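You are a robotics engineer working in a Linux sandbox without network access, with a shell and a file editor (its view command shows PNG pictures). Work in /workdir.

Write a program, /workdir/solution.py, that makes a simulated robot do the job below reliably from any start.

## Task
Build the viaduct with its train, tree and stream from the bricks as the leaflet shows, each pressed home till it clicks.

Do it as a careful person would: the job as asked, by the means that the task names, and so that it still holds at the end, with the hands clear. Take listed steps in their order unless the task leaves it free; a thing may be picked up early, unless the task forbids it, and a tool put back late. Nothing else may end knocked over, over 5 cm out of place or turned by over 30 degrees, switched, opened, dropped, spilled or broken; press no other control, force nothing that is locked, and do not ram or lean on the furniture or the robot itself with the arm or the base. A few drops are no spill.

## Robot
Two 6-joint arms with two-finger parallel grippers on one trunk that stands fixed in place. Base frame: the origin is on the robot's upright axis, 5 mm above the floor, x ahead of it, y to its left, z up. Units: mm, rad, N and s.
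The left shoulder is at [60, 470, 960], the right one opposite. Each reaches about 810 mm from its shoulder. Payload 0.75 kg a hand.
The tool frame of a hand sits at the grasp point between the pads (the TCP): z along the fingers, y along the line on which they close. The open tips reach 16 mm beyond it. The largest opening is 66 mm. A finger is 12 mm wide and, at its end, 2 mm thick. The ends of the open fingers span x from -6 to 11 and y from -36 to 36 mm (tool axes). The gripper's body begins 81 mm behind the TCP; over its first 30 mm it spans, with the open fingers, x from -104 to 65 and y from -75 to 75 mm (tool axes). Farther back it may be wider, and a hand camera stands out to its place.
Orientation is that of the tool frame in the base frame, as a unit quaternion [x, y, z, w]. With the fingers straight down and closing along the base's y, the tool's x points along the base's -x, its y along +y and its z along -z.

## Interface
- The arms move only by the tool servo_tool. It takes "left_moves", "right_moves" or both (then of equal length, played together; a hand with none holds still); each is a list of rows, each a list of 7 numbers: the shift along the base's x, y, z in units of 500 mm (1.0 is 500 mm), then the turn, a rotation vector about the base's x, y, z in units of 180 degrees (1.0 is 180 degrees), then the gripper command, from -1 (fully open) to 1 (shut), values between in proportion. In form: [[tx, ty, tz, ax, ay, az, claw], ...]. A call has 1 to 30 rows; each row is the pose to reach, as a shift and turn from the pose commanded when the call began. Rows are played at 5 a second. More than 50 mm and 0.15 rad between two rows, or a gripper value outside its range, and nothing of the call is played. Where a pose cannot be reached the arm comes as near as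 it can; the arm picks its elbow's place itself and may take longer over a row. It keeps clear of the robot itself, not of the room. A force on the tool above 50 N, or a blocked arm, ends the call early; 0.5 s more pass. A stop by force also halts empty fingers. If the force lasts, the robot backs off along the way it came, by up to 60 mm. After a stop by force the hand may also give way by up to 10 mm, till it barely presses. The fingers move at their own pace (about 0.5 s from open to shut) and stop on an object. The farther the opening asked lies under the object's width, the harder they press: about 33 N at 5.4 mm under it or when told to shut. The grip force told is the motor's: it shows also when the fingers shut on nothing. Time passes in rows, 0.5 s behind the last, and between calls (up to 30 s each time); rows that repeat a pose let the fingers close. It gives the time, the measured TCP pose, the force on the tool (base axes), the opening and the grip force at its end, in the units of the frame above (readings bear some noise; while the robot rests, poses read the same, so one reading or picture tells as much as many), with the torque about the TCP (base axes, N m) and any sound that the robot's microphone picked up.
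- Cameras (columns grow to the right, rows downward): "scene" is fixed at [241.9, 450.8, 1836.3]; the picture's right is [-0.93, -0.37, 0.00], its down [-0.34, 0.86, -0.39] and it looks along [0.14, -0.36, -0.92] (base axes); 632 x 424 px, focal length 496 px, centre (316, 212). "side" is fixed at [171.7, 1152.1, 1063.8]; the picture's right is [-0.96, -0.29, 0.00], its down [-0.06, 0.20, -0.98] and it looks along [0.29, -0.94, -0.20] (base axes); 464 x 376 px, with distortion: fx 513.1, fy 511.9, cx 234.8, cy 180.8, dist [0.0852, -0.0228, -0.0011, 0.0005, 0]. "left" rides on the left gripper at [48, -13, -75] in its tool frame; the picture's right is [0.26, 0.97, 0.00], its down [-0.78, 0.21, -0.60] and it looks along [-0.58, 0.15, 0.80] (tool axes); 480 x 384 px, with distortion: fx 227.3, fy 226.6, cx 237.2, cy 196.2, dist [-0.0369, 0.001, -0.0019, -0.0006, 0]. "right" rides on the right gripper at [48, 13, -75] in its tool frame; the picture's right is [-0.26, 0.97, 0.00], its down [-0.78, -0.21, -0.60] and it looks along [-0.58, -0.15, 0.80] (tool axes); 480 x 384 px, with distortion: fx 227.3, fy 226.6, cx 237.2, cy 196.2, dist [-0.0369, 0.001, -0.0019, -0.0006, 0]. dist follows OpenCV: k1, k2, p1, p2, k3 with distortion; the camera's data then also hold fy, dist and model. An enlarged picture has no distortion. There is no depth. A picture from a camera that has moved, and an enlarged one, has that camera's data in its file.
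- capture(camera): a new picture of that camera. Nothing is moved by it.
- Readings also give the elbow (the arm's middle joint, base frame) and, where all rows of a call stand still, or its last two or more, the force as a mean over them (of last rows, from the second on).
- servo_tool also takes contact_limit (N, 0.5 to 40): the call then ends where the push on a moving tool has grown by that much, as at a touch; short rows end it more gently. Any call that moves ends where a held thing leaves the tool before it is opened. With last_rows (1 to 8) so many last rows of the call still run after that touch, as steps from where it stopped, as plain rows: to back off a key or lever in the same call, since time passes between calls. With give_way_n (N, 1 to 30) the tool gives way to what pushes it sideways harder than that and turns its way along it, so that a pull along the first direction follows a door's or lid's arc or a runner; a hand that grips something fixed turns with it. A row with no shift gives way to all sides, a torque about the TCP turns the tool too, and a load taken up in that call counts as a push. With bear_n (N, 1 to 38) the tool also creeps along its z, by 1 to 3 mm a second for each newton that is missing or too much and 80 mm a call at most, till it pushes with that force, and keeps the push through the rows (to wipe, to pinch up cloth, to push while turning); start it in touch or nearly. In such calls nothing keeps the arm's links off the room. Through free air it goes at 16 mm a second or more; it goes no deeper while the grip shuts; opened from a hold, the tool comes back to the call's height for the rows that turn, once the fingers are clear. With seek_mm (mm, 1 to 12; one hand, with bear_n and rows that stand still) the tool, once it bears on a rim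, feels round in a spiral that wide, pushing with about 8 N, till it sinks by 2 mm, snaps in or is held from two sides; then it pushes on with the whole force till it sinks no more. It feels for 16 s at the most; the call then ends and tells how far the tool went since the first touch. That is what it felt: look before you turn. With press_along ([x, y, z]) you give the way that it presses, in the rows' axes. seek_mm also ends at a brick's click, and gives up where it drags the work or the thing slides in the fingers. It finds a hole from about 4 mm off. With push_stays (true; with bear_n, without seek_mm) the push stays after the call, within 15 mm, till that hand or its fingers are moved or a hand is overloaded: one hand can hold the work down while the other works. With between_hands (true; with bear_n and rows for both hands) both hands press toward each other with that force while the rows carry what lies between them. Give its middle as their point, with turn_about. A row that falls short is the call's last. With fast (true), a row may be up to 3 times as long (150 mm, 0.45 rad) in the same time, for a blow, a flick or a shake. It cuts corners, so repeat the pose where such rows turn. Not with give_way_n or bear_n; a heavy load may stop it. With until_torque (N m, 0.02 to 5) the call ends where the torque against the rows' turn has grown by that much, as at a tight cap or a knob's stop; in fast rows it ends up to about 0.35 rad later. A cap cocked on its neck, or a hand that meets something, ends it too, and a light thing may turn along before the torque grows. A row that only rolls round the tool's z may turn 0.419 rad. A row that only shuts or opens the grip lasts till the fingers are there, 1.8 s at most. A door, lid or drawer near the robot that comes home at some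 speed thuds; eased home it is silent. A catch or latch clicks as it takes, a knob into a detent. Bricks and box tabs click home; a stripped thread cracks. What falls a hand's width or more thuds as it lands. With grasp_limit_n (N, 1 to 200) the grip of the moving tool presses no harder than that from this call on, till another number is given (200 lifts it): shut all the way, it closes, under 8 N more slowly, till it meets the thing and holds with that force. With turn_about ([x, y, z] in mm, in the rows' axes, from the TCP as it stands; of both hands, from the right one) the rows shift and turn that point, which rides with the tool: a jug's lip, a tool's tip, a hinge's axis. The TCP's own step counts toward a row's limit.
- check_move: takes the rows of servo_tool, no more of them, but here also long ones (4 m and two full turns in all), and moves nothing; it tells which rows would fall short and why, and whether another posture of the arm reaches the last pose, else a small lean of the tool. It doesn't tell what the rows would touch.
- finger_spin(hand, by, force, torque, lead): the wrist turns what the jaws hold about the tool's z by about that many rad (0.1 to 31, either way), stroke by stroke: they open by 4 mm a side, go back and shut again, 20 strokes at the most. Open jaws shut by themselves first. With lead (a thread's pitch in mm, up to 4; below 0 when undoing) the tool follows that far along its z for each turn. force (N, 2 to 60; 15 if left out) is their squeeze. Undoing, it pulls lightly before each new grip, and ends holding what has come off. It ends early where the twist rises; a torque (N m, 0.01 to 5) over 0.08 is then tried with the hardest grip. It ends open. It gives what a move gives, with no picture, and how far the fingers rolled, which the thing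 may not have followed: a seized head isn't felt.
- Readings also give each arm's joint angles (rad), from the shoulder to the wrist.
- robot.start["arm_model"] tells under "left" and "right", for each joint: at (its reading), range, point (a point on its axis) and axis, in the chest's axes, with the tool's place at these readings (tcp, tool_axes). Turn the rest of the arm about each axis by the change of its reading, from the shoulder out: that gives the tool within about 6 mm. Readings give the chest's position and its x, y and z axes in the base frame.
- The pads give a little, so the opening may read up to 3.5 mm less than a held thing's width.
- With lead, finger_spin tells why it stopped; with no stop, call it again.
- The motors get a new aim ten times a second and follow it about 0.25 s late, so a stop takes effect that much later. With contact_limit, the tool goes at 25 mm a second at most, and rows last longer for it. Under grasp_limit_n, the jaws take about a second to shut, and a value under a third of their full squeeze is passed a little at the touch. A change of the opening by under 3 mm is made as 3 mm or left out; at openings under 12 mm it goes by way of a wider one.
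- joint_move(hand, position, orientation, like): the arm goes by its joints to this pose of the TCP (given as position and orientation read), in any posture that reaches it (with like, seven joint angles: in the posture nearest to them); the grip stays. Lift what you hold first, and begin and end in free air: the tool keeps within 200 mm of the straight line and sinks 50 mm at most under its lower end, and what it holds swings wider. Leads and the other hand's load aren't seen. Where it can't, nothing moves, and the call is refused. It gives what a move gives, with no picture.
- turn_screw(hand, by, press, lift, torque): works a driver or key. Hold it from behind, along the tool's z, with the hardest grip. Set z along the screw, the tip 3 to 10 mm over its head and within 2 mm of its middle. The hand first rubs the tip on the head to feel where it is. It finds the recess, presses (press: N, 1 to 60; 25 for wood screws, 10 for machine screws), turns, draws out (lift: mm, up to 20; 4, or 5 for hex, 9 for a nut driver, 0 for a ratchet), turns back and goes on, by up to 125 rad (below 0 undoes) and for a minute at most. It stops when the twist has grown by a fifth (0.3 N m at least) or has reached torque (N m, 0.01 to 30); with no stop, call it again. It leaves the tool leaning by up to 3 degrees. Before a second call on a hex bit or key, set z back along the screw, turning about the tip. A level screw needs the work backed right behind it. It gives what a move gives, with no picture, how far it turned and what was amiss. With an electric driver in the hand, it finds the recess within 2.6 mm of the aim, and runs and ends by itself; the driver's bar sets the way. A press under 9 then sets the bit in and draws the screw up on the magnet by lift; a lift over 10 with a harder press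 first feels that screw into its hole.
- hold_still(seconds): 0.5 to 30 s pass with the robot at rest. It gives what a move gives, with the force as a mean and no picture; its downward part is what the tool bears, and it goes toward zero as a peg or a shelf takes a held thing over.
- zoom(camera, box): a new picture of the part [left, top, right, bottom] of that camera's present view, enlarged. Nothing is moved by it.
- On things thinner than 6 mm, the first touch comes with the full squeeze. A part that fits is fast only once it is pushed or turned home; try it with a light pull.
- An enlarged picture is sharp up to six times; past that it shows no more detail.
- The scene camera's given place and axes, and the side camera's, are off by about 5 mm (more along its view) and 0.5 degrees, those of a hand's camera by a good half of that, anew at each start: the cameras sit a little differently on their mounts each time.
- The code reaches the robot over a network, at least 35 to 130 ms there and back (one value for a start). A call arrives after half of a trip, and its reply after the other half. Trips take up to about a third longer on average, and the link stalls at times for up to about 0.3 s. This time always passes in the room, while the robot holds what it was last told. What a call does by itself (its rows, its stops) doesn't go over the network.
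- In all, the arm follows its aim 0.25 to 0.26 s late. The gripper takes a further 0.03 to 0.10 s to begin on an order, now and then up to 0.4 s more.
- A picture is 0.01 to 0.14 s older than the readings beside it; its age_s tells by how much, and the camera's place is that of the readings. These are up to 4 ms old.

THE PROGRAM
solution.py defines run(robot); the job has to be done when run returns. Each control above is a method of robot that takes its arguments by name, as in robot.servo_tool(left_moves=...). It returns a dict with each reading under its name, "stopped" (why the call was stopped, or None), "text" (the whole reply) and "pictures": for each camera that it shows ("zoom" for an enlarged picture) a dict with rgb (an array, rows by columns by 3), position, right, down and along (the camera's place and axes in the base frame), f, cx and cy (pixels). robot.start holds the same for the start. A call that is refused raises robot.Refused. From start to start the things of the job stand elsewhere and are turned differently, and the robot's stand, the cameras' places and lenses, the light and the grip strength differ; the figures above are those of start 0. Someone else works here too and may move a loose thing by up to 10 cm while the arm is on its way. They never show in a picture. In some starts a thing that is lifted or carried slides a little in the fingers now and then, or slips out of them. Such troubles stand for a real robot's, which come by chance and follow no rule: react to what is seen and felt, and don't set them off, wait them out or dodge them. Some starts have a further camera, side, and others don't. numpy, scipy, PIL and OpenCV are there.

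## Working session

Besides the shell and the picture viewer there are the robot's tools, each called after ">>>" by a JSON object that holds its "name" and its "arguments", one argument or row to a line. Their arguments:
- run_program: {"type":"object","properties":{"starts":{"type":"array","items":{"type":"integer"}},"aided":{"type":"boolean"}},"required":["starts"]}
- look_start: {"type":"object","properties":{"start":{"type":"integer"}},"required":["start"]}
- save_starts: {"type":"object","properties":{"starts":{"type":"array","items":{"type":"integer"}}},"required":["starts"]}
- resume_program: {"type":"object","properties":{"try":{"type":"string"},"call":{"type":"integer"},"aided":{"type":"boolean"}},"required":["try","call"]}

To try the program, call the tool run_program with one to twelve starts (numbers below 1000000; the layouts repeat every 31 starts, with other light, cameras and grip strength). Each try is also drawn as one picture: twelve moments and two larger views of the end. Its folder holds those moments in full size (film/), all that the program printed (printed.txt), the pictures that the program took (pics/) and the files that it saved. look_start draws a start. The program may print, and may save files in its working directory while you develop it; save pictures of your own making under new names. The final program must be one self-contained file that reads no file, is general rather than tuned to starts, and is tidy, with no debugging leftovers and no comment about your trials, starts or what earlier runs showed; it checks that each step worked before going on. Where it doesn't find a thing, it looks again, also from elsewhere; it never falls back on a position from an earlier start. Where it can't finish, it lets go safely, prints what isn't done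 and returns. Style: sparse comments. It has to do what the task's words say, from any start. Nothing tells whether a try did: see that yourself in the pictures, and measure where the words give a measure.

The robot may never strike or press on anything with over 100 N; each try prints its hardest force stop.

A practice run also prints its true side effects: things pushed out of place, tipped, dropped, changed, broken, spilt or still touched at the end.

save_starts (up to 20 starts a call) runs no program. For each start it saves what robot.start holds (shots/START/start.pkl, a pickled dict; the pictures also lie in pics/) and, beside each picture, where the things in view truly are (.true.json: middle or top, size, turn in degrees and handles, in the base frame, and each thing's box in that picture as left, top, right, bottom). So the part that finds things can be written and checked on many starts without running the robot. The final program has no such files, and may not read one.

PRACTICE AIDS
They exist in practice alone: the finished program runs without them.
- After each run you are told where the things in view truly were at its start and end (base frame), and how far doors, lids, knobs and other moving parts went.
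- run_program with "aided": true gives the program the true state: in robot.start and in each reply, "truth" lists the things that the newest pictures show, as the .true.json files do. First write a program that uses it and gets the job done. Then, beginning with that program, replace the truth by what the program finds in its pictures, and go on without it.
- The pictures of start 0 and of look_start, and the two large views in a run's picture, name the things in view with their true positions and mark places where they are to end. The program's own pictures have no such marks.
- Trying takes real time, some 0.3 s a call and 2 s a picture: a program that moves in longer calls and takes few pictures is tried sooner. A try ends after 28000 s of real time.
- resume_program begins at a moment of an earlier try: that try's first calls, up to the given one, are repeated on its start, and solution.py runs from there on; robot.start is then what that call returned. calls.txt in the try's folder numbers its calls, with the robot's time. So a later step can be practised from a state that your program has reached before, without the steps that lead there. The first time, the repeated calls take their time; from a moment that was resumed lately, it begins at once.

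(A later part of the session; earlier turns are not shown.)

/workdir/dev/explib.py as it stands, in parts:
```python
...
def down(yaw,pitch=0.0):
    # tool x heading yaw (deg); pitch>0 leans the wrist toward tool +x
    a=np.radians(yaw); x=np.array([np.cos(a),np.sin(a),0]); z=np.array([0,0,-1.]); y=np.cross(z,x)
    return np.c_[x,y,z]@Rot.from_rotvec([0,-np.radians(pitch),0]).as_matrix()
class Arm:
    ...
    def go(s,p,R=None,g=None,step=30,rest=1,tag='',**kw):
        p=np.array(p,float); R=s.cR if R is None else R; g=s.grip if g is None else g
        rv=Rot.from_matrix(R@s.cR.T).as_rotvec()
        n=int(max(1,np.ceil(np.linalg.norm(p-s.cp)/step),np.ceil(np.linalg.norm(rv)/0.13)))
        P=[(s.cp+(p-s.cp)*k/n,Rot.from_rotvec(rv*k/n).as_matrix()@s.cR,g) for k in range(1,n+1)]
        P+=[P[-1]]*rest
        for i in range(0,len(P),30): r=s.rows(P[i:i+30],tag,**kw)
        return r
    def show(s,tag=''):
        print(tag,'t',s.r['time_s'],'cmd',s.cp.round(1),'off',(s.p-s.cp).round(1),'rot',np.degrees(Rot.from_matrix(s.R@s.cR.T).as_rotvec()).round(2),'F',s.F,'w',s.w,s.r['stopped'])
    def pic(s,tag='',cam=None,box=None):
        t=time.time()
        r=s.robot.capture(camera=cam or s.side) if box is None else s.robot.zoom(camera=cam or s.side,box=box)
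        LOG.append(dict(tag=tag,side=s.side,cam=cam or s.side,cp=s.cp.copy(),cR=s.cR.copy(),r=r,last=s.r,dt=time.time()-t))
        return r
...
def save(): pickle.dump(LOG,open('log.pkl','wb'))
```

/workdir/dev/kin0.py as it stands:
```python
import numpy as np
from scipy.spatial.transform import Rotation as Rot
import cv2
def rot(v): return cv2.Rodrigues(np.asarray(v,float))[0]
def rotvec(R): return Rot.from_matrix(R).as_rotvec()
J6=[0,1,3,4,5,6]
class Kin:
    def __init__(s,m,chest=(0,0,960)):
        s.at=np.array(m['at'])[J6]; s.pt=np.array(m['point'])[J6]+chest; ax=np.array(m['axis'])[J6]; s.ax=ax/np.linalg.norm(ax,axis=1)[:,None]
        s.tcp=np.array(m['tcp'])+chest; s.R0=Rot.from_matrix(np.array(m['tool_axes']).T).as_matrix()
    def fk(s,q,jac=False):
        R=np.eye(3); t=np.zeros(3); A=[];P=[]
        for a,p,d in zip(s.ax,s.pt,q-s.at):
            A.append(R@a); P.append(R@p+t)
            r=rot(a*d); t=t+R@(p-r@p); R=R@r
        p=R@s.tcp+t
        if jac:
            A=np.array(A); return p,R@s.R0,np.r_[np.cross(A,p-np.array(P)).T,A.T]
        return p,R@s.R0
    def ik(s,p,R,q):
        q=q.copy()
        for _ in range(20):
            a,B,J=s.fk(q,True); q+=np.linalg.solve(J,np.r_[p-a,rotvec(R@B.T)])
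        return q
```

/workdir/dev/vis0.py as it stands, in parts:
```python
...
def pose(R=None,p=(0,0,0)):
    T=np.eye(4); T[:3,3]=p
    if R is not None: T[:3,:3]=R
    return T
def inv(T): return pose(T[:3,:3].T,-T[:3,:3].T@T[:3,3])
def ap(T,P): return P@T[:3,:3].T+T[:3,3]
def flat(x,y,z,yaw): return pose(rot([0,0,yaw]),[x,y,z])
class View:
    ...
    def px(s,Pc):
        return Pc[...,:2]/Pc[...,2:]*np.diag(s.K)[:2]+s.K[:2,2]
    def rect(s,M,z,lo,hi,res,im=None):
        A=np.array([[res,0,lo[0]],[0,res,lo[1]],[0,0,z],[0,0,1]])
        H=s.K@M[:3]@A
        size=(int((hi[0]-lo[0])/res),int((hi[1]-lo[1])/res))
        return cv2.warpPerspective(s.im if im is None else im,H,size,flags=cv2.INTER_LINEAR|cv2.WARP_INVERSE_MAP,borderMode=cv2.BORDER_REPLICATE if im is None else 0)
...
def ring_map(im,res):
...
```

View /workdir/pics/m.png

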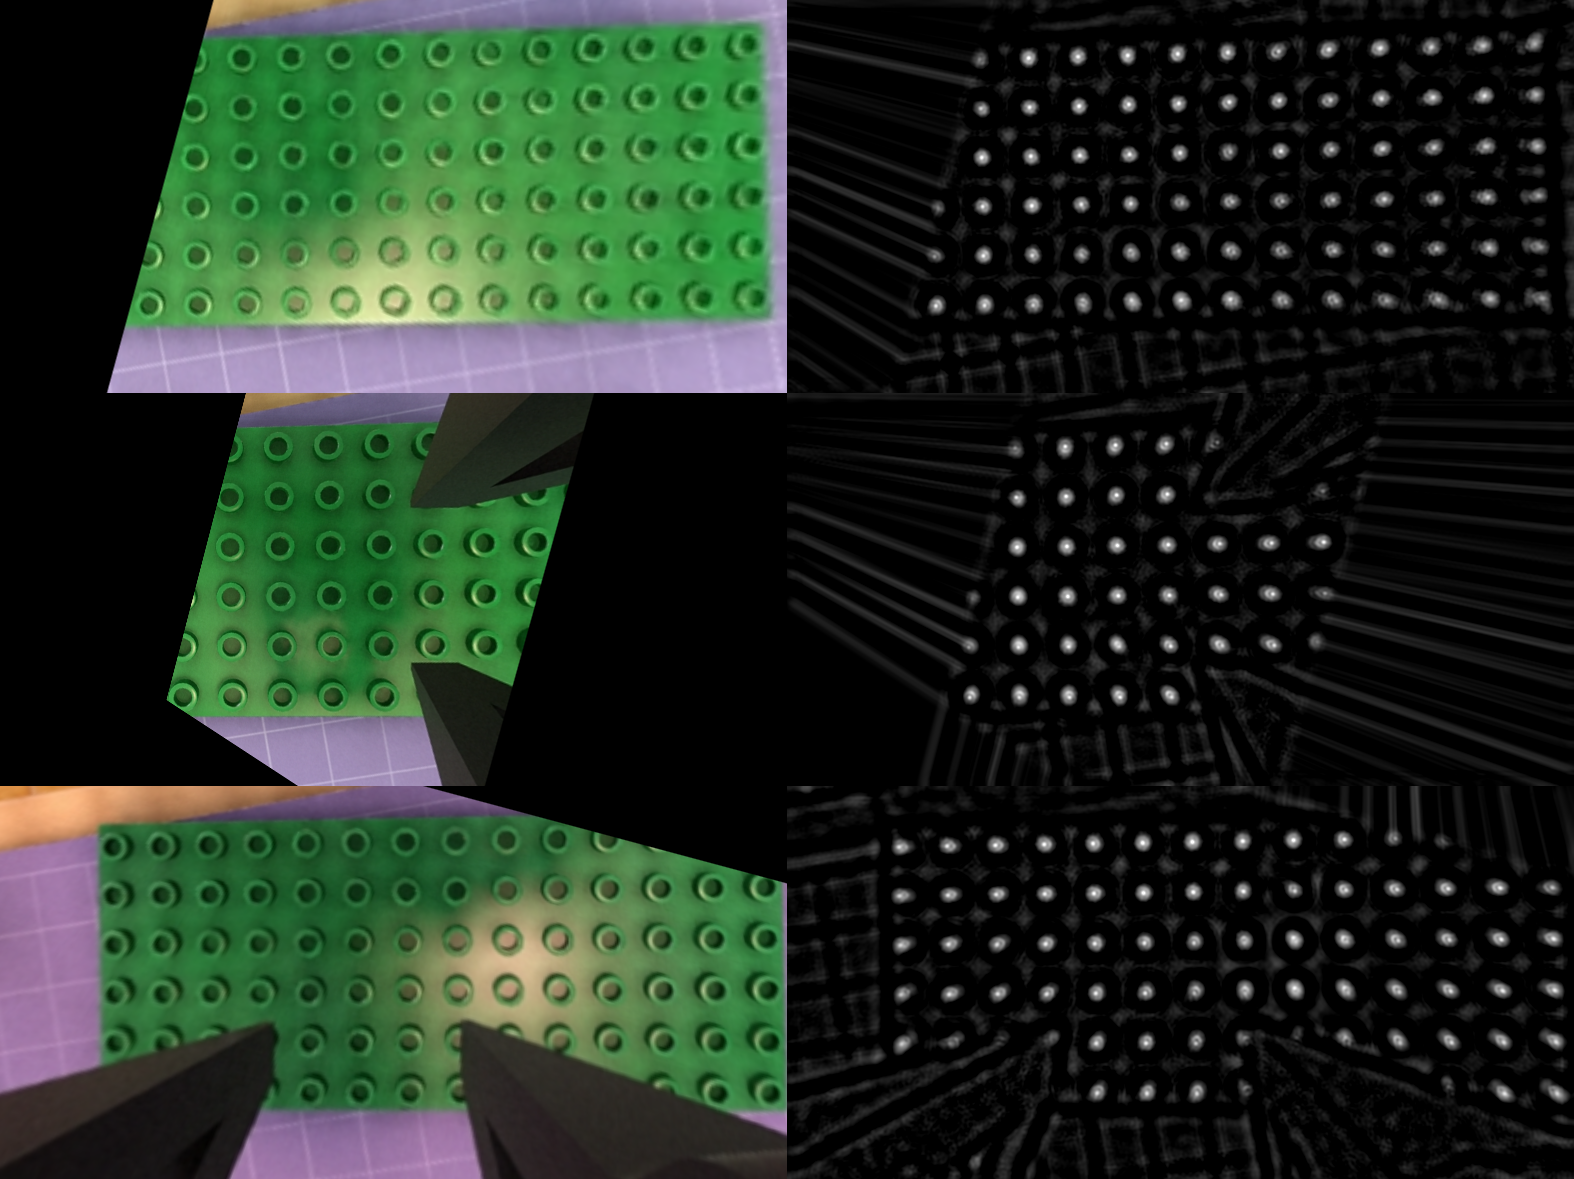

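```bash
cd /workdir; cat >> dev/vis0.py <<'E'
def peaks(m,lo,res,thr=0.4):
    mx=cv2.dilate(m,np.ones((int(8/res)|1,)*2,np.uint8)); j,i=np.nonzero((m>=mx)&(m>thr))
    ok=(i>0)&(j>0)&(i<m.shape[1]-1)&(j<m.shape[0]-1); i,j=i[ok],j[ok]
    dx=(m[j,i+1]-m[j,i-1])/(2*(2*m[j,i]-m[j,i+1]-m[j,i-1])+1e-9); dy=(m[j+1,i]-m[j-1,i])/(2*(2*m[j,i]-m[j+1,i]-m[j-1,i])+1e-9)
    return np.c_[(i+dx)*res+lo[0],(j+dy)*res+lo[1]],m[j,i]
def twist(x): return pose(rot(x[3:]),x[:3])
from scipy.optimize import least_squares
GRID=np.array([[(i-6.5)*16,(j-2.5)*16,10.6] for i in range(14) for j in range(6)])
def fit_base(v,M):
    lo,hi=(-130,-65),(130,65); res=0.33
    for it in range(3):
        xy,sc=peaks(ring_map(v.rect(M,10.6,lo,hi,res),res),lo,res,0.6)
        uv=v.px(ap(M,np.c_[xy,np.full(len(xy),10.6)]))
        c=xy.mean(0); w=np.exp(-np.sum((xy-c)**2,1)/2/30**2)
        sh=np.angle((w[:,None]*np.exp(2j*np.pi*(xy-8)/16)).sum(0))*16/2/np.pi
        d=np.linalg.norm((xy-sh)[:,None]-GRID[None,:,:2],axis=2); k=d.argmin(1); ok=d.min(1)<4
        f=lambda x:(v.px(ap(M@twist(x),GRID[k[ok]]))-uv[ok]).ravel()
        r=least_squares(f,np.zeros(6),loss='cauchy',f_scale=0.5); M=M@twist(r.x)
    return M,ok.sum(),len(ok),np.median(np.abs(r.fun))
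E
cat > /tmp/a.py <<'E'
import sys; sys.path.insert(0,'dev')
from vis0 import *
import pickle,time
np.set_printoptions(suppress=True,linewidth=200)
L=pickle.load(open('runs/004_start3/log.pkl','rb'))
B=flat(369,164,745,-np.pi/2)
for i,l in enumerate(L):
    if l.get('cam')!='left': continue
    v=View(list(l['r']['pictures'].values())[0]); M,n,N,e=fit_base(v,inv(v.T)@B)
    r=l['last']; T=pose(Rot.from_quat(r['left_orientation']).as_matrix(),r['left_position'])
    X=inv(T)@v.T
    Tt=B@inv(M)@inv(X)
    print(i,l['tag'],n,N,round(e,2),'read',T[:3,3],'true-read',(Tt[:3,3]-T[:3,3]).round(1),np.degrees(rotvec(Tt[:3,:3]@T[:3,:3].T)).round(2),X[:3,3].round(1),r['left_contact_force'][2])
E
python3 /tmp/a.py
```

```text
1 a 61 67 0.07 read [370.3 164.5 905.5] true-read [  8.3 -14.9  -6.4] [2.2  0.65 1.19] [ 48.1 -13.9 -76.5] 2.3
2 az 66 70 0.08 read [370.3 164.5 905.5] true-read [  8.2 -15.8  -6.1] [2.53 0.61 1.19] [ 48.1 -13.9 -76.5] 2.3
4 a 67 67 0.06 read [370.4 164.7 855.1] true-read [ 8.2  0.7 -6.4] [2.18 0.72 1.04] [ 47.9 -14.  -76.6] 2.0
6 a 66 66 0.05 read [369.6 166.1 815.4] true-read [ 7.7  0.3 -6. ] [2.21 0.73 0.92] [ 47.6 -14.1 -76.5] 1.9
8 a 52 52 0.05 read [368.9 166.  814.6] true-read [ 7.9 -0.  -6.2] [2.19 0.79 0.91] [ 47.7 -14.1 -76.7] 3.3
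9 az 31 31 0.07 read [368.9 166.  814.6] true-read [ 7.6 -0.1 -6. ] [2.35 0.58 0.93] [ 47.7 -14.1 -76.7] 3.3
21 a 49 49 0.07 read [380.1 166.9 811.7] true-read [ 7.8 -0.  -6.2] [2.21 0.77 0.94] [ 47.9 -14.2 -76.8] 0.1
32 a 54 54 0.06 read [367.4 168.2 805.2] true-read [ 7.7  0.3 -6.3] [2.3  0.75 0.9 ] [ 47.7 -14.  -76.9] -2.2
43 a 59 59 0.05 read [366.9 181.4 805.4] true-read [ 7.6  0.1 -6.3] [2.24 0.76 0.86] [ 47.7 -14.1 -76.8] -1.4
54 a 55 55 0.07 read [366.4 168.6 811.4] true-read [ 7.7  0.1 -6. ] [2.25 0.7  0.9 ] [ 47.7 -14.1 -76.5] 0.1
65 a 57 57 0.06 read [364.6 169.7 816.6] true-read [ 7.7  0.3 -6.3] [2.27 0.72 0.91] [ 47.9 -14.1 -76.7] -3.2
76 a 52 52 0.05 read [369.1 165.6 816.2] true-read [ 8.   0.3 -6.3] [2.16 0.77 0.91] [ 47.5 -14.1 -76.7] 1.4
78 a 61 66 0.08 read [365.3 168.8 842.4] true-read [ 7.3 -6.4 -5.4] [2.14 0.4  1.04] [ 47.9 -13.6 -76.6] -3.3
80 a 56 56 0.08 read [364.3 167.1 844.2] true-read [  9.3 -10.8  -5.9] [2.23 0.6  1.02] [ 47.7 -13.7 -76.5] -2.9
82 a 54 54 0.06 read [366.3 167.  851.5] true-read [ 3.8 -1.8 -6.1] [2.44 0.7  1.04] [ 47.7 -13.7 -76.8] 0.4
84 a 71 71 0.05 read [368.3 167.4 852.1] true-read [-1.1 -0.  -5.9] [2.45 0.35 1.08] [ 47.5 -13.9 -76.7] 0.4
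86 a 49 49 0.05 read [366.9 164.7 845.2] true-read [ 5.  -3.7 -6.3] [1.81 2.07 0.06] [ 47.8 -14.  -77. ] -1.8
88 a 64 70 0.07 read [366.8 165.8 852. ] true-read [-6.1  2.7 -4.5] [ 2.56 -0.56  1.44] [ 47.8 -14.2 -76.8] -0.2
90 a 47 49 0.05 read [369.2 166.7 845.9] true-read [-3.4 -6.7 -2.6] [ 1.29 -0.39  1.43] [ 47.8 -14.1 -76.7] -1.5
92 a 47 47 0.05 read [366.9 167.  852. ] true-read [-1.8 -7.1 -5.3] [2.38 0.06 1.09] [ 47.7 -13.9 -76.6] -0.2
95 a 27 27 0.1 read [359.7 154.2 803.3] true-read [ 7.8  0.1 -5.9] [2.26 0.72 0.9 ] [ 48.  -14.2 -76.5] -0.1
99 p 25 25 0.12 read [360.  153.7 795.1] true-read [ 7.6  0.2 -6. ] [2.29 0.59 0.92] [ 47.8 -13.9 -76.7] 1.2
103 p 24 24 0.08 read [360.9 152.6 787.5] true-read [ 7.8  0.1 -5.9] [2.29 0.69 0.88] [ 47.9 -14.  -76.5] 0.7
107 p 24 24 0.1 read [361.7 151.9 778.3] true-read [ 7.4  0.3 -6.1] [2.31 0.59 0.84] [ 47.3 -13.6 -76.9] 2.4
111 p 21 22 0.59 read [361.8 151.1 772. ] true-read [ 7.   1.4 -3.3] [-2.65 -1.43  0.91] [ 48.  -14.  -76.7] 7.2
115 p 22 22 0.08 read [363.8 148.9 771.8] true-read [ 5.2  2.7 -5.9] [2.25 0.71 0.84] [ 48.  -13.9 -76.7] 22.9
119 p 21 21 0.11 read [366.8 146.2 771.9] true-read [ 2.2  5.5 -5.7] [2.23 0.85 0.8 ] [ 48.1 -14.2 -76.5] 32.9
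120 p 21 21 0.12 read [366.8 146.2 771.9] true-read [ 2.2  5.5 -5.7] [2.24 0.84 0.8 ] [ 48.1 -14.2 -76.5] 32.9
123 a 32 32 0.12 read [356.9 155.3 841.7] true-read [ 6.7  1.9 -6.5] [2.27 0.2  1.13] [ 47.8 -14.  -76.7] -3.0
```

```bash
cd /workdir; cat > /tmp/a.py <<'E'
import pickle
L=pickle.load(open('runs/004_start3/log.pkl','rb'))
for i in (1,107,111,115,119,120,121,123):
    print(i,[(t['name'][:12],t['centre'],t['yaw'],t['tilt']) for t in L[i]['r']['truth']][:4], [t['name'] for t in L[i]['r']['truth']][-3:])
print(L[118]['r'].get('truth'), L[118]['r']['left_torque'], L[110]['r']['left_torque'])
print(L[121]['r']['truth'])
E
python3 /tmp/a.py
```

```text
1 [('green base p', [369.0, 164.0, 750.0], -90.0, 0), ('beige two-by', [483.0, 264.0, 756.0], 83.0, 0), ('beige two-by', [318.0, 3.0, 756.0], -42.0, 0), ('beige two-by', [559.0, -224.0, 756.0], 138.0, 0)] ['yellow two-by-three brick', 'red two-by-two brick', 'red two-by-two sloped brick']
107 [('green base p', [369.0, 164.0, 750.0], -90.0, 0), ('beige two-by', [483.0, 264.0, 756.0], 83.0, 0), ('beige two-by', [318.0, 3.0, 756.0], -42.0, 0), ('beige two-by', [559.0, -224.0, 756.0], 138.0, 0)] ['yellow two-by-three brick', 'red two-by-two brick', 'red two-by-two sloped brick']
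111 [('green base p', [369.0, 163.0, 750.0], -90.0, 0), ('beige two-by', [483.0, 264.0, 756.0], 83.0, 0), ('beige two-by', [318.0, 3.0, 756.0], -42.0, 0), ('beige two-by', [559.0, -224.0, 756.0], 138.0, 0)] ['yellow two-by-three brick', 'red two-by-two brick', 'red two-by-two sloped brick']
115 [('green base p', [371.0, 161.0, 750.0], -90.0, 0), ('beige two-by', [483.0, 264.0, 756.0], 83.0, 0), ('beige two-by', [318.0, 3.0, 756.0], -42.0, 0), ('beige two-by', [559.0, -224.0, 756.0], 138.0, 0)] ['yellow two-by-three brick', 'red two-by-two brick', 'red two-by-two sloped brick']
119 [('green base p', [374.0, 158.0, 750.0], -90.0, 0), ('beige two-by', [483.0, 264.0, 756.0], 83.0, 0), ('beige two-by', [318.0, 3.0, 756.0], -42.0, 0), ('beige two-by', [560.0, -224.0, 756.0], 138.0, 0)] ['yellow two-by-three brick', 'red two-by-two brick', 'red two-by-two sloped brick']
120 [('green base p', [374.0, 158.0, 750.0], -90.0, 0), ('beige two-by', [483.0, 264.0, 756.0], 83.0, 0), ('beige two-by', [318.0, 3.0, 756.0], -42.0, 0), ('beige two-by', [560.0, -224.0, 756.0], 138.0, 0)] ['yellow two-by-three brick', 'red two-by-two brick', 'red two-by-two sloped brick']
121 [('green base p', [374.0, 158.0, 750.0], -90.0, 0), ('beige two-by', [483.0, 264.0, 756.0], 83.0, 0), ('beige two-by', [318.0, 3.0, 756.0], -42.0, 0), ('beige two-by', [560.0, -224.0, 756.0], 138.0, 0)] ['yellow two-by-three brick', 'red two-by-two brick', 'red two-by-two sloped brick']
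123 [('green base p', [369.0, 163.0, 750.0], -90.0, 0), ('beige two-by', [484.0, 264.0, 756.0], 83.0, 0), ('beige two-by', [318.0, 3.0, 756.0], -42.0, 0), ('beige two-by', [560.0, -224.0, 756.0], 138.0, 0)] ['yellow two-by-three brick', 'red two-by-two brick', 'red two-by-two sloped brick']
[{'name': 'green base plate', 'centre': [374.0, 158.0, 750.0], 'size': [224.0, 96.0, 11.0], 'yaw': -90.0, 'tilt': 0, 'foot_top_z': [745.0, 755.0]}, {'name': 'beige two-by-two brick', 'centre': [483.0, 264.0, 756.0], 'size': [32.0, 32.0, 23.0], 'yaw': 83.0, 'tilt': 0, 'foot_top_z': [745.0, 768.0]}, {'name': 'beige two-by-two brick', 'centre': [318.0, 3.0, 756.0], 'size': [32.0, 32.0, 23.0], 'yaw': -42.0, 'tilt': 0, 'foot_top_z': [745.0, 768.0]}, {'name': 'beige two-by-two brick', 'centre': [560.0, -224.0, 756.0], 'size': [32.0, 32.0, 23.0], 'yaw': 138.0, 'tilt': 0, 'foot_top_z': [745.0, 768.0]}, {'name': 'grey two-by-two brick', 'centre': [503.0, -7.0, 756.0], 'size': [32.0, 32.0, 23.0], 'yaw': -98.0, 'tilt': 0, 'foot_top_z': [745.0, 768.0]}, {'name': 'grey two-by-two brick', 'centre': [281.0, -201.0, 756.0], 'size': [32.0, 32.0, 23.0], 'yaw': -154.0, 'tilt': 0, 'foot_top_z': [745.0, 768.0]}, {'name': 'grey two-by-two brick', 'centre': [569.0, 83.0, 756.0], 'size': [32.0, 32.0, 23.0], 'yaw': -121.0, 'tilt': 0, 'foot_top_z': [745.0, 768.0]}, {'name': 'beige two-by-six arch brick', 'centre': [566.0, -156.0, 756.0], 'size': [96.0, 32.0, 23.0], 'yaw': 160.0, 'tilt': 0, 'foot_top_z': [745.0, 768.0]}, {'name': 'beige two-by-six arch brick', 'centre': [324.0, -111.0, 756.0], 'size': [96.0, 32.0, 23.0], 'yaw': 74.0, 'tilt': 0, 'foot_top_z': [745.0, 768.0]}, {'name': 'dark grey two-by-four building plate', 'centre': [497.0, 340.0, 750.0], 'size': [64.0, 32.0, 11.0], 'yaw': 84.0, 'tilt': 0, 'foot_top_z':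 [745.0, 755.0]}, {'name': 'dark grey two-by-four building plate', 'centre': [434.0, 349.0, 750.0], 'size': [64.0, 32.0, 11.0], 'yaw': -102.0, 'tilt': 0, 'foot_top_z': [745.0, 755.0]}, {'name': 'dark grey two-by-four building plate', 'centre': [544.0, 246.0, 750.0], 'size': [64.0, 32.0, 11.0], 'yaw': -126.0, 'tilt': 0, 'foot_top_z': [745.0, 755.0]}, {'name': 'black two-by-four brick', 'centre': [437.0, -31.0, 756.0], 'size': [64.0, 32.0, 23.0], 'yaw': -81.0, 'tilt': 0, 'foot_top_z': [745.0, 768.0]}, {'name': 'yellow two-by-three brick', 'centre': [359.0, 345.0, 756.0], 'size': [48.0, 32.0, 23.0], 'yaw': 157.0, 'tilt': 0, 'foot_top_z': [745.0, 768.0]}, {'name': 'red two-by-two brick', 'centre': [359.0, -252.0, 756.0], 'size': [32.0, 32.0, 23.0], 'yaw': 58.0, 'tilt': 0, 'foot_top_z': [745.0, 768.0]}, {'name': 'red two-by-two sloped brick', 'centre': [623.0, 321.0, 756.0], 'size': [32.0, 32.0, 23.0], 'yaw': 77.0, 'tilt': 0, 'foot_top_z': [745.0, 768.0]}] [0.26, 0.2, -0.04] [0.18, 0.13, -0.03]
[{'name': 'green base plate', 'centre': [374.0, 158.0, 750.0], 'size': [224.0, 96.0, 11.0], 'yaw': -90.0, 'tilt': 0, 'foot_top_z': [745.0, 755.0]}, {'name': 'beige two-by-two brick', 'centre': [483.0, 264.0, 756.0], 'size': [32.0, 32.0, 23.0], 'yaw': 83.0, 'tilt': 0, 'foot_top_z': [745.0, 768.0]}, {'name': 'beige two-by-two brick', 'centre': [318.0, 3.0, 756.0], 'size': [32.0, 32.0, 23.0], 'yaw': -42.0, 'tilt': 0, 'foot_top_z': [745.0, 768.0]}, {'name': 'beige two-by-two brick', 'centre': [560.0, -224.0, 756.0], 'size': [32.0, 32.0, 23.0], 'yaw': 138.0, 'tilt': 0, 'foot_top_z': [745.0, 768.0]}, {'name': 'grey two-by-two brick', 'centre': [503.0, -7.0, 756.0], 'size': [32.0, 32.0, 23.0], 'yaw': -98.0, 'tilt': 0, 'foot_top_z': [745.0, 768.0]}, {'name': 'grey two-by-two brick', 'centre':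 [281.0, -201.0, 756.0], 'size': [32.0, 32.0, 23.0], 'yaw': -154.0, 'tilt': 0, 'foot_top_z': [745.0, 768.0]}, {'name': 'grey two-by-two brick', 'centre': [569.0, 83.0, 756.0], 'size': [32.0, 32.0, 23.0], 'yaw': -121.0, 'tilt': 0, 'foot_top_z': [745.0, 768.0]}, {'name': 'beige two-by-six arch brick', 'centre': [566.0, -156.0, 756.0], 'size': [96.0, 32.0, 23.0], 'yaw': 160.0, 'tilt': 0, 'foot_top_z': [745.0, 768.0]}, {'name': 'beige two-by-six arch brick', 'centre': [324.0, -111.0, 756.0], 'size': [96.0, 32.0, 23.0], 'yaw': 74.0, 'tilt': 0, 'foot_top_z': [745.0, 768.0]}, {'name': 'dark grey two-by-four building plate', 'centre': [497.0, 340.0, 750.0], 'size': [64.0, 32.0, 11.0], 'yaw': 84.0, 'tilt': 0, 'foot_top_z': [745.0, 755.0]}, {'name': 'dark grey two-by-four building plate', 'centre': [434.0, 349.0, 750.0], 'size': [64.0, 32.0, 11.0], 'yaw': -102.0, 'tilt': 0, 'foot_top_z': [745.0, 755.0]}, {'name': 'dark grey two-by-four building plate', 'centre': [544.0, 246.0, 750.0], 'size': [64.0, 32.0, 11.0], 'yaw': -126.0, 'tilt': 0, 'foot_top_z': [745.0, 755.0]}, {'name': 'black two-by-four brick', 'centre': [437.0, -31.0, 756.0], 'size': [64.0, 32.0, 23.0], 'yaw': -81.0, 'tilt': 0, 'foot_top_z': [745.0, 768.0]}, {'name': 'yellow two-by-three brick', 'centre': [359.0, 345.0, 756.0], 'size': [48.0, 32.0, 23.0], 'yaw': 157.0, 'tilt': 0, 'foot_top_z': [745.0, 768.0]}, {'name': 'red two-by-two brick', 'centre': [359.0, -252.0, 756.0], 'size': [32.0, 32.0, 23.0], 'yaw': 58.0, 'tilt': 0, 'foot_top_z': [745.0, 768.0]}, {'name': 'red two-by-two sloped brick', 'centre': [623.0, 321.0, 756.0], 'size': [32.0, 32.0, 23.0], 'yaw': 77.0, 'tilt': 0, 'foot_top_z': [745.0, 768.0]}]
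```

```bash
cd /workdir
cat > /tmp/a.py <<'E'
import sys; sys.path.insert(0,'dev')
from vis0 import *
import pickle,time
np.set_printoptions(suppress=True,linewidth=200)
ims=[]
for s in range(31):
    S=pickle.load(open(f'shots/{s}/start.pkl','rb'))
    for side in ('left','right'):
        p=S['pictures'][side]; v=View(p)
        T=pose(Rot.from_quat(S[side+'_orientation']).as_matrix(),S[side+'_position']); X=inv(T)@v.T
        if s<8: print(s,side,X[:3,3].round(1),X[:3,2].round(2),X[:3,0].round(2),p['f'],p['rgb'].shape,S[side+'_orientation'])
        im=v.rgb.copy()
        for y in (-33,33):
            P=np.array([[-6,y,-30],[-6,y,16],[6,y,16],[6,y,-30]],float)
            cv2.polylines(im,[(v.px(ap(inv(X),P))*16).astype(np.int32)],False,(0,255,255),1,cv2.LINE_AA,4)
        ims.append(im[60:300])
cv2.imwrite('pics/m.png',np.vstack([np.hstack(ims[k:k+4]) for k in range(0,16,4)])[...,::-1])
E
python3 /tmp/a.py
```

```text
0 left [ 47.7 -14.1 -76.4] [-0.58  0.15  0.8 ] [0.26 0.97 0.  ] 227.3 (384, 480, 3) [0.0, 1.0, -0.009, -0.011]
0 right [ 48.6  11.8 -75.4] [-0.58 -0.16  0.8 ] [-0.26  0.97  0.  ] 227.3 (384, 480, 3) [-0.003, 1.0, -0.004, -0.005]
1 left [ 45.8 -14.  -74.2] [-0.57  0.15  0.8 ] [ 0.26  0.97 -0.  ] 227.3 (384, 480, 3) [0.002, 1.0, 0.004, -0.006]
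1 right [ 48.8  11.6 -74.7] [-0.58 -0.15  0.8 ] [-0.25  0.97  0.  ] 227.3 (384, 480, 3) [-0.002, 1.0, -0.007, -0.005]
2 left [ 47.9 -13.9 -76.8] [-0.58  0.15  0.8 ] [0.26 0.97 0.  ] 227.3 (384, 480, 3) [0.001, 1.0, 0.004, -0.007]
2 right [ 48.8  11.6 -74.9] [-0.58 -0.15  0.8 ] [-0.26  0.97  0.  ] 227.3 (384, 480, 3) [-0.002, 1.0, -0.007, -0.005]
3 left [ 47.6 -14.  -76.6] [-0.58  0.15  0.8 ] [0.26 0.97 0.  ] 227.3 (384, 480, 3) [0.003, 1.0, 0.006, -0.006]
3 right [ 48.7  11.5 -75.1] [-0.58 -0.16  0.8 ] [-0.26  0.97  0.  ] 227.3 (384, 480, 3) [-0.003, 1.0, -0.005, -0.006]
4 left [ 47.6 -13.8 -76.7] [-0.58  0.15  0.8 ] [ 0.26  0.97 -0.  ] 227.3 (384, 480, 3) [0.002, 1.0, 0.007, -0.006]
4 right [ 48.6  11.7 -74.9] [-0.58 -0.15  0.8 ] [-0.26  0.97  0.  ] 227.3 (384, 480, 3) [-0.003, 1.0, -0.006, -0.006]
5 left [ 47.6 -13.9 -76.4] [-0.58  0.15  0.8 ] [ 0.26  0.97 -0.  ] 227.3 (384, 480, 3) [0.001, 1.0, 0.005, -0.005]
5 right [ 48.7  11.8 -74.9] [-0.58 -0.15  0.8 ] [-0.25  0.97 -0.  ] 227.3 (384, 480, 3) [-0.002, 1.0, -0.007, -0.005]
6 left [ 47.6 -13.9 -76.9] [-0.58  0.15  0.8 ] [ 0.26  0.97 -0.  ] 227.3 (384, 480, 3) [0.001, 1.0, 0.005, -0.005]
6 right [ 48.7  11.3 -75. ] [-0.58 -0.15  0.8 ] [-0.26  0.97 -0.  ] 227.3 (384, 480, 3) [-0.002, 1.0, -0.008, -0.004]
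7 left [ 47.9 -14.1 -76.7] [-0.58  0.15  0.8 ] [0.26 0.97 0.  ] 227.3 (384, 480, 3) [0.002, 1.0, 0.007, -0.004]
7 right [ 48.8  11.6 -75.1] [-0.58 -0.15  0.8 ] [-0.26  0.97  0.  ] 227.3 (384, 480, 3) [-0.002, 1.0, -0.003, -0.007]
```

View /workdir/pics/m.png

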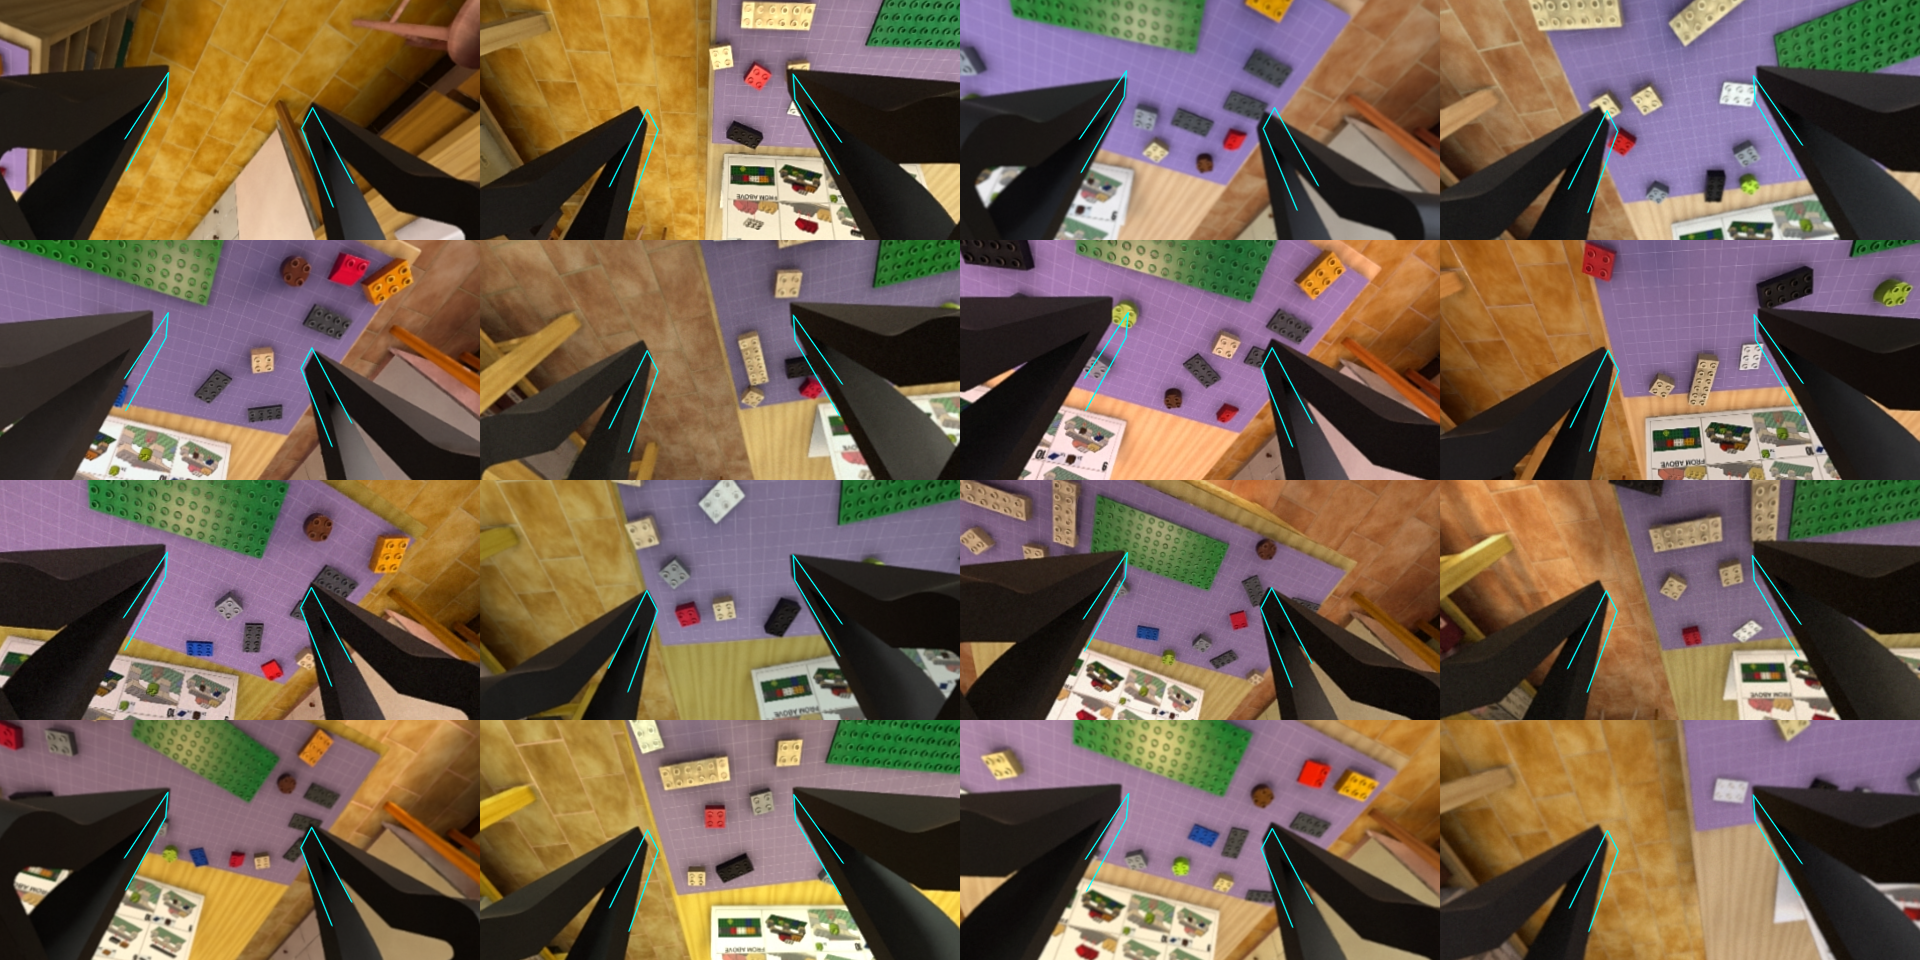

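```bash
cd /workdir; cat dev/explib.py > solution.py; cat >> solution.py <<'E'
import cv2
def run(robot):
  try:
    L=Arm(robot,'left'); R=Arm(robot,'right')
    for A,sg,y in ((R,-1,-130),(L,1,200)):
        A.go([380,y,900],down(180-45*sg),step=45)
        for g in (-1,-0.2,0.5):
            if g>-1: A.go(A.cp,g=g,rest=1)
            A.pic('finger',box=[100,60,380,284])
        A.go([300,230*sg,1040],down(180-45*sg),step=45,rest=0)
        A.go([70,230*sg,1040],down(180-90*sg),step=45); A.show()
    c=L.pic('scene','scene')['pictures']['scene']
    hsv=cv2.cvtColor(c['rgb'],cv2.COLOR_RGB2HSV)
    m=((hsv[...,0]>115)&(hsv[...,0]<160)&(hsv[...,1]>50)&(hsv[...,2]>90)).astype(np.uint8)
    n,lab,st,_=cv2.connectedComponentsWithStats(cv2.morphologyEx(m,cv2.MORPH_OPEN,np.ones((3,3))))
    m=(lab==1+st[1:,4].argmax()).astype(np.uint8)
    hull=cv2.convexHull(cv2.findNonZero(m)); cv2.fillConvexPoly(m,hull,1); m=cv2.dilate(m,np.ones((31,31)))
    k=2.0/(c['f']/(c['position'][2]-750)); w,h=int(632/k),int(424/k)
    x,y,W,H=cv2.boundingRect(m)
    for u in np.linspace(x,x+W-w,int(np.ceil(W/(w-4)))).astype(int):
        for v in np.linspace(y,y+H-h,int(np.ceil(H/(h-4)))).astype(int):
            if m[v:v+h,u:u+w].any(): L.pic('tile','scene',[int(u),int(v),int(u+w),int(v+h)])
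    for cam in ('scene','side'):
        if cam not in robot.start['pictures']: continue
        c=L.pic('whole',cam)['pictures'][cam]
        hsv=cv2.cvtColor(c['rgb'],cv2.COLOR_RGB2HSV)
        m=((hsv[...,1]<70)&(hsv[...,2]>150)).astype(np.uint8)
        n,lab,st,_=cv2.connectedComponentsWithStats(cv2.morphologyEx(m,cv2.MORPH_CLOSE,np.ones((3,3))))
        if n>1:
            x,y,W,H=map(int,st[1+st[1:,4].argmax(),:4])
            try: L.pic('leaf',cam,[x,y,x+W,y+H])
            except robot.Refused as e: print(e)
  finally:
    save()
E
```

```text
(no output)
```

>>> {"name": "run_program", "arguments": {
  "starts": [0,1,2,3],
  "aided": true
}}

```text
start 0: the program ran to its end; ended at 19 s after 22 calls; force stops 0; side effects: none; picture: runs/005_start0/film.png
truly, at the start (base frame, mm): green base plate middle [434.0, 136.0, 743.0], turned 77.0 degrees; beige two-by-two brick middle [597.0, 312.0, 749.0], turned 100.0 degrees; beige two-by-two brick middle [429.0, -200.0, 749.0], turned 90.0 degrees; beige two-by-two brick middle [476.0, -87.0, 749.0], turned 86.0 degrees; grey two-by-two brick middle [569.0, 158.0, 749.0], turned 171.0 degrees; grey two-by-two brick middle [355.0, -3.0, 749.0], turned 140.0 degrees; grey two-by-two brick middle [585.0, 231.0, 749.0], turned -155.0 degrees; beige two-by-six arch brick middle [388.0, -116.0, 749.0], turned -102.0 degrees; beige two-by-six arch brick middle [318.0, -115.0, 749.0], turned 96.0 degrees; dark grey two-by-four building plate middle [600.0, 404.0, 743.0], turned 177.0 degrees; dark grey two-by-four building plate middle [703.0, 320.0, 743.0], turned 169.0 degrees; dark grey two-by-four building plate middle [696.0, 257.0, 743.0], turned -16.0 degrees; black two-by-four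 brick middle [586.0, -183.0, 749.0], turned 53.0 degrees; yellow two-by-three brick middle [458.0, 427.0, 749.0], turned -101.0 degrees; red two-by-two brick middle [471.0, -149.0, 749.0], turned -41.0 degrees; red two-by-two sloped brick middle [696.0, 373.0, 749.0], turned -112.0 degrees
truly, at the end (base frame, mm): green base plate middle [434.0, 136.0, 743.0], turned 77.0 degrees; beige two-by-two brick middle [597.0, 312.0, 749.0], turned 100.0 degrees; beige two-by-two brick middle [429.0, -200.0, 749.0], turned 90.0 degrees; beige two-by-two brick middle [476.0, -87.0, 749.0], turned 86.0 degrees; grey two-by-two brick middle [569.0, 158.0, 749.0], turned 171.0 degrees; grey two-by-two brick middle [355.0, -3.0, 749.0], turned 140.0 degrees; grey two-by-two brick middle [585.0, 231.0, 749.0], turned -155.0 degrees; beige two-by-six arch brick middle [388.0, -116.0, 749.0], turned -102.0 degrees; beige two-by-six arch brick middle [318.0, -115.0, 749.0], turned 96.0 degrees; dark grey two-by-four building plate middle [600.0, 404.0, 743.0], turned 177.0 degrees; dark grey two-by-four building plate middle [703.0, 320.0, 743.0], turned 169.0 degrees; dark grey two-by-four building plate middle [696.0, 257.0, 743.0], turned -16.0 degrees; black two-by-four brick middle [586.0, -183.0, 749.0], turned 53.0 degrees; yellow two-by-three brick middle [458.0, 427.0, 749.0], turned -101.0 degrees; red two-by-two brick middle [471.0, -149.0, 749.0], turned -41.0 degrees; red two-by-two sloped brick middle [696.0, 373.0, 749.0], turned -112.0 degrees
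 t 8.7 cmd [  70. -230. 1040.] off [2.9 1.  1.1] rot [ 0.    0.65 -0.16] F [-0.1  4.3  2. ] w 16.9 None
 t 18.4 cmd [  70.  230. 1040.] off [1.3 1.9 2.4] rot [-0.   -0.65  0.32] F [ 0.4 -2.6  0.7] w 16.9 None

start 1: the program ran to its end; ended at 19 s after 30 calls; force stops 0; side effects: none; picture: runs/005_start1/film.png
truly, at the start (base frame, mm): green base plate middle [414.0, 139.0, 740.0], turned 96.0 degrees; beige two-by-two brick middle [625.0, 237.0, 747.0], turned -116.0 degrees; beige two-by-two brick middle [409.0, -155.0, 747.0], turned -166.0 degrees; beige two-by-two brick middle [402.0, -215.0, 747.0], turned -167.0 degrees; grey two-by-two brick middle [565.0, 208.0, 747.0], turned 88.0 degrees; grey two-by-two brick middle [590.0, -204.0, 747.0], turned -141.0 degrees; grey two-by-two brick middle [547.0, -35.0, 747.0], turned 19.0 degrees; beige two-by-six arch brick middle [323.0, -47.0, 747.0], turned -69.0 degrees; beige two-by-six arch brick middle [286.0, -192.0, 747.0], turned 76.0 degrees; dark grey two-by-four building plate middle [505.0, 354.0, 740.0], turned 86.0 degrees; dark grey two-by-four building plate middle [442.0, 360.0, 740.0], turned -100.0 degrees; dark grey two-by-four building plate middle [559.0, 283.0, 740.0], turned -98.0 degrees; black two-by-four brick middle [606.0, -100.0, 747.0], turned -18.0 degrees; yellow two-by-three brick middle [365.0, 318.0, 747.0], turned 83.0 degrees; red two-by-two brick middle [466.0, -219.0, 747.0], turned -148.0 degrees; red two-by-two sloped brick middle [568.0, 361.0, 747.0], turned 87.0 degrees
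truly, at the end (base frame, mm): green base plate middle [414.0, 139.0, 740.0], turned 96.0 degrees; beige two-by-two brick middle [625.0, 237.0, 747.0], turned -116.0 degrees; beige two-by-two brick middle [409.0, -155.0, 747.0], turned -166.0 degrees; beige two-by-two brick middle [402.0, -215.0, 747.0], turned -167.0 degrees; grey two-by-two brick middle [565.0, 208.0, 747.0], turned 88.0 degrees; grey two-by-two brick middle [590.0, -204.0, 747.0], turned -141.0 degrees; grey two-by-two brick middle [547.0, -35.0, 747.0], turned 19.0 degrees; beige two-by-six arch brick middle [323.0, -47.0, 747.0], turned -69.0 degrees; beige two-by-six arch brick middle [286.0, -192.0, 747.0], turned 76.0 degrees; dark grey two-by-four building plate middle [505.0, 354.0, 740.0], turned 86.0 degrees; dark grey two-by-four building plate middle [442.0, 360.0, 740.0], turned -100.0 degrees; dark grey two-by-four building plate middle [559.0, 283.0, 740.0], turned -98.0 degrees; black two-by-four brick middle [606.0, -100.0, 747.0], turned -18.0 degrees; yellow two-by-three brick middle [365.0, 318.0, 747.0], turned 83.0 degrees; red two-by-two brick middle [466.0, -219.0, 747.0], turned -148.0 degrees; red two-by-two sloped brick middle [568.0, 361.0, 747.0], turned 87.0 degrees
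 t 8.8 cmd [  70. -230. 1040.] off [0.6 2.5 3.8] rot [-0.16  1.13  0.16] F [0.  4.  1.6] w 17.0 None
 t 17.5 cmd [  70.  230. 1040.] off [ 2.1 -2.6  2.9] rot [-0.08  0.57  0.16] F [ 0.5 -3.8  1.2] w 15.9 None

start 2: the program ran to its end; ended at 18 s after 25 calls; force stops 0; side effects: none; picture: runs/005_start2/film.png
truly, at the start (base frame, mm): green base plate middle [403.0, 223.0, 751.0], turned 87.0 degrees; beige two-by-two brick middle [515.0, 430.0, 757.0], turned 22.0 degrees; beige two-by-two brick middle [597.0, -97.0, 757.0], turned -46.0 degrees; beige two-by-two brick middle [403.0, -9.0, 757.0], turned 75.0 degrees; grey two-by-two brick middle [610.0, 130.0, 757.0], turned 160.0 degrees; grey two-by-two brick middle [322.0, 266.0, 757.0], turned 13.0 degrees; grey two-by-two brick middle [570.0, 215.0, 757.0], turned 108.0 degrees; beige two-by-six arch brick middle [514.0, -78.0, 757.0], turned -179.0 degrees; beige two-by-six arch brick middle [343.0, 33.0, 757.0], turned -94.0 degrees; dark grey two-by-four building plate middle [627.0, 478.0, 751.0], turned 111.0 degrees; dark grey two-by-four building plate middle [437.0, 503.0, 751.0], turned -97.0 degrees; dark grey two-by-four building plate middle [588.0, 370.0, 751.0], turned 157.0 degrees; black two-by-four brick middle [552.0, 5.0, 757.0], turned -94.0 degrees; yellow two-by-three brick middle [367.0, 546.0, 757.0], turned -36.0 degrees; red two-by-two brick middle [608.0, 13.0, 757.0], turned 141.0 degrees; red two-by-two sloped brick middle [368.0, 490.0, 757.0], turned 2.0 degrees
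truly, at the end (base frame, mm): green base plate middle [403.0, 223.0, 751.0], turned 87.0 degrees; beige two-by-two brick middle [515.0, 430.0, 757.0], turned 22.0 degrees; beige two-by-two brick middle [597.0, -97.0, 757.0], turned -46.0 degrees; beige two-by-two brick middle [403.0, -9.0, 757.0], turned 75.0 degrees; grey two-by-two brick middle [610.0, 130.0, 757.0], turned 160.0 degrees; grey two-by-two brick middle [322.0, 266.0, 757.0], turned 13.0 degrees; grey two-by-two brick middle [570.0, 215.0, 757.0], turned 108.0 degrees; beige two-by-six arch brick middle [514.0, -78.0, 757.0], turned -179.0 degrees; beige two-by-six arch brick middle [343.0, 33.0, 757.0], turned -94.0 degrees; dark grey two-by-four building plate middle [627.0, 478.0, 751.0], turned 111.0 degrees; dark grey two-by-four building plate middle [437.0, 503.0, 751.0], turned -97.0 degrees; dark grey two-by-four building plate middle [588.0, 370.0, 751.0], turned 157.0 degrees; black two-by-four brick middle [552.0, 5.0, 757.0], turned -94.0 degrees; yellow two-by-three brick middle [367.0, 546.0, 757.0], turned -36.0 degrees; red two-by-two brick middle [608.0, 13.0, 757.0], turned 141.0 degrees; red two-by-two sloped brick middle [368.0, 490.0, 757.0], turned 2.0 degrees
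 t 8.5 cmd [  70. -230. 1040.] off [ 1.8 -0.2  6.2] rot [ 0.    0.97 -0.16] F [0.2 2.7 0.7] w 17.0 None
 t 16.9 cmd [  70.  230. 1040.] off [ 3.3 -1.1  2.3] rot [-0.24  0.57  0.4 ] F [ 0.3 -3.7  1.9] w 17.0 None

start 3: the program ran to its end; ended at 18 s after 30 calls; force stops 0; side effects: none; picture: runs/005_start3/film.png
truly, at the start (base frame, mm): green base plate middle [369.0, 164.0, 750.0], turned -90.0 degrees; beige two-by-two brick middle [483.0, 264.0, 756.0], turned 83.0 degrees; beige two-by-two brick middle [318.0, 3.0, 756.0], turned -42.0 degrees; beige two-by-two brick middle [559.0, -224.0, 756.0], turned 138.0 degrees; grey two-by-two brick middle [503.0, -7.0, 756.0], turned -98.0 degrees; grey two-by-two brick middle [281.0, -201.0, 756.0], turned -154.0 degrees; grey two-by-two brick middle [569.0, 83.0, 756.0], turned -121.0 degrees; beige two-by-six arch brick middle [566.0, -156.0, 756.0], turned 160.0 degrees; beige two-by-six arch brick middle [324.0, -111.0, 756.0], turned 74.0 degrees; dark grey two-by-four building plate middle [497.0, 340.0, 750.0], turned 84.0 degrees; dark grey two-by-four building plate middle [434.0, 349.0, 750.0], turned -102.0 degrees; dark grey two-by-four building plate middle [544.0, 246.0, 750.0], turned -126.0 degrees; black two-by-four brick middle [437.0, -31.0, 756.0], turned -81.0 degrees; yellow two-by-three brick middle [359.0, 345.0, 756.0], turned 157.0 degrees; red two-by-two brick middle [359.0, -251.0, 756.0], turned 58.0 degrees; red two-by-two sloped brick middle [623.0, 321.0, 756.0], turned 77.0 degrees
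truly, at the end (base frame, mm): green base plate middle [369.0, 164.0, 750.0], turned -90.0 degrees; beige two-by-two brick middle [483.0, 264.0, 756.0], turned 83.0 degrees; beige two-by-two brick middle [318.0, 3.0, 756.0], turned -42.0 degrees; beige two-by-two brick middle [559.0, -224.0, 756.0], turned 138.0 degrees; grey two-by-two brick middle [503.0, -7.0, 756.0], turned -98.0 degrees; grey two-by-two brick middle [281.0, -201.0, 756.0], turned -154.0 degrees; grey two-by-two brick middle [569.0, 83.0, 756.0], turned -121.0 degrees; beige two-by-six arch brick middle [566.0, -156.0, 756.0], turned 160.0 degrees; beige two-by-six arch brick middle [324.0, -111.0, 756.0], turned 74.0 degrees; dark grey two-by-four building plate middle [497.0, 340.0, 750.0], turned 84.0 degrees; dark grey two-by-four building plate middle [434.0, 349.0, 750.0], turned -102.0 degrees; dark grey two-by-four building plate middle [544.0, 246.0, 750.0], turned -126.0 degrees; black two-by-four brick middle [437.0, -31.0, 756.0], turned -81.0 degrees; yellow two-by-three brick middle [359.0, 345.0, 756.0], turned 157.0 degrees; red two-by-two brick middle [359.0, -251.0, 756.0], turned 58.0 degrees; red two-by-two sloped brick middle [623.0, 321.0, 756.0], turned 77.0 degrees
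 t 8.3 cmd [  70. -230. 1040.] off [1.8 3.2 5.2] rot [ 0.16  0.81 -0.16] F [0.3 4.4 1.3] w 17.0 None
 t 16.4 cmd [  70.  230. 1040.] off [ 2.5 -3.5  3. ] rot [-0.24  0.89  0.08] F [ 0.3 -3.2  1. ] w 17.0 None
```

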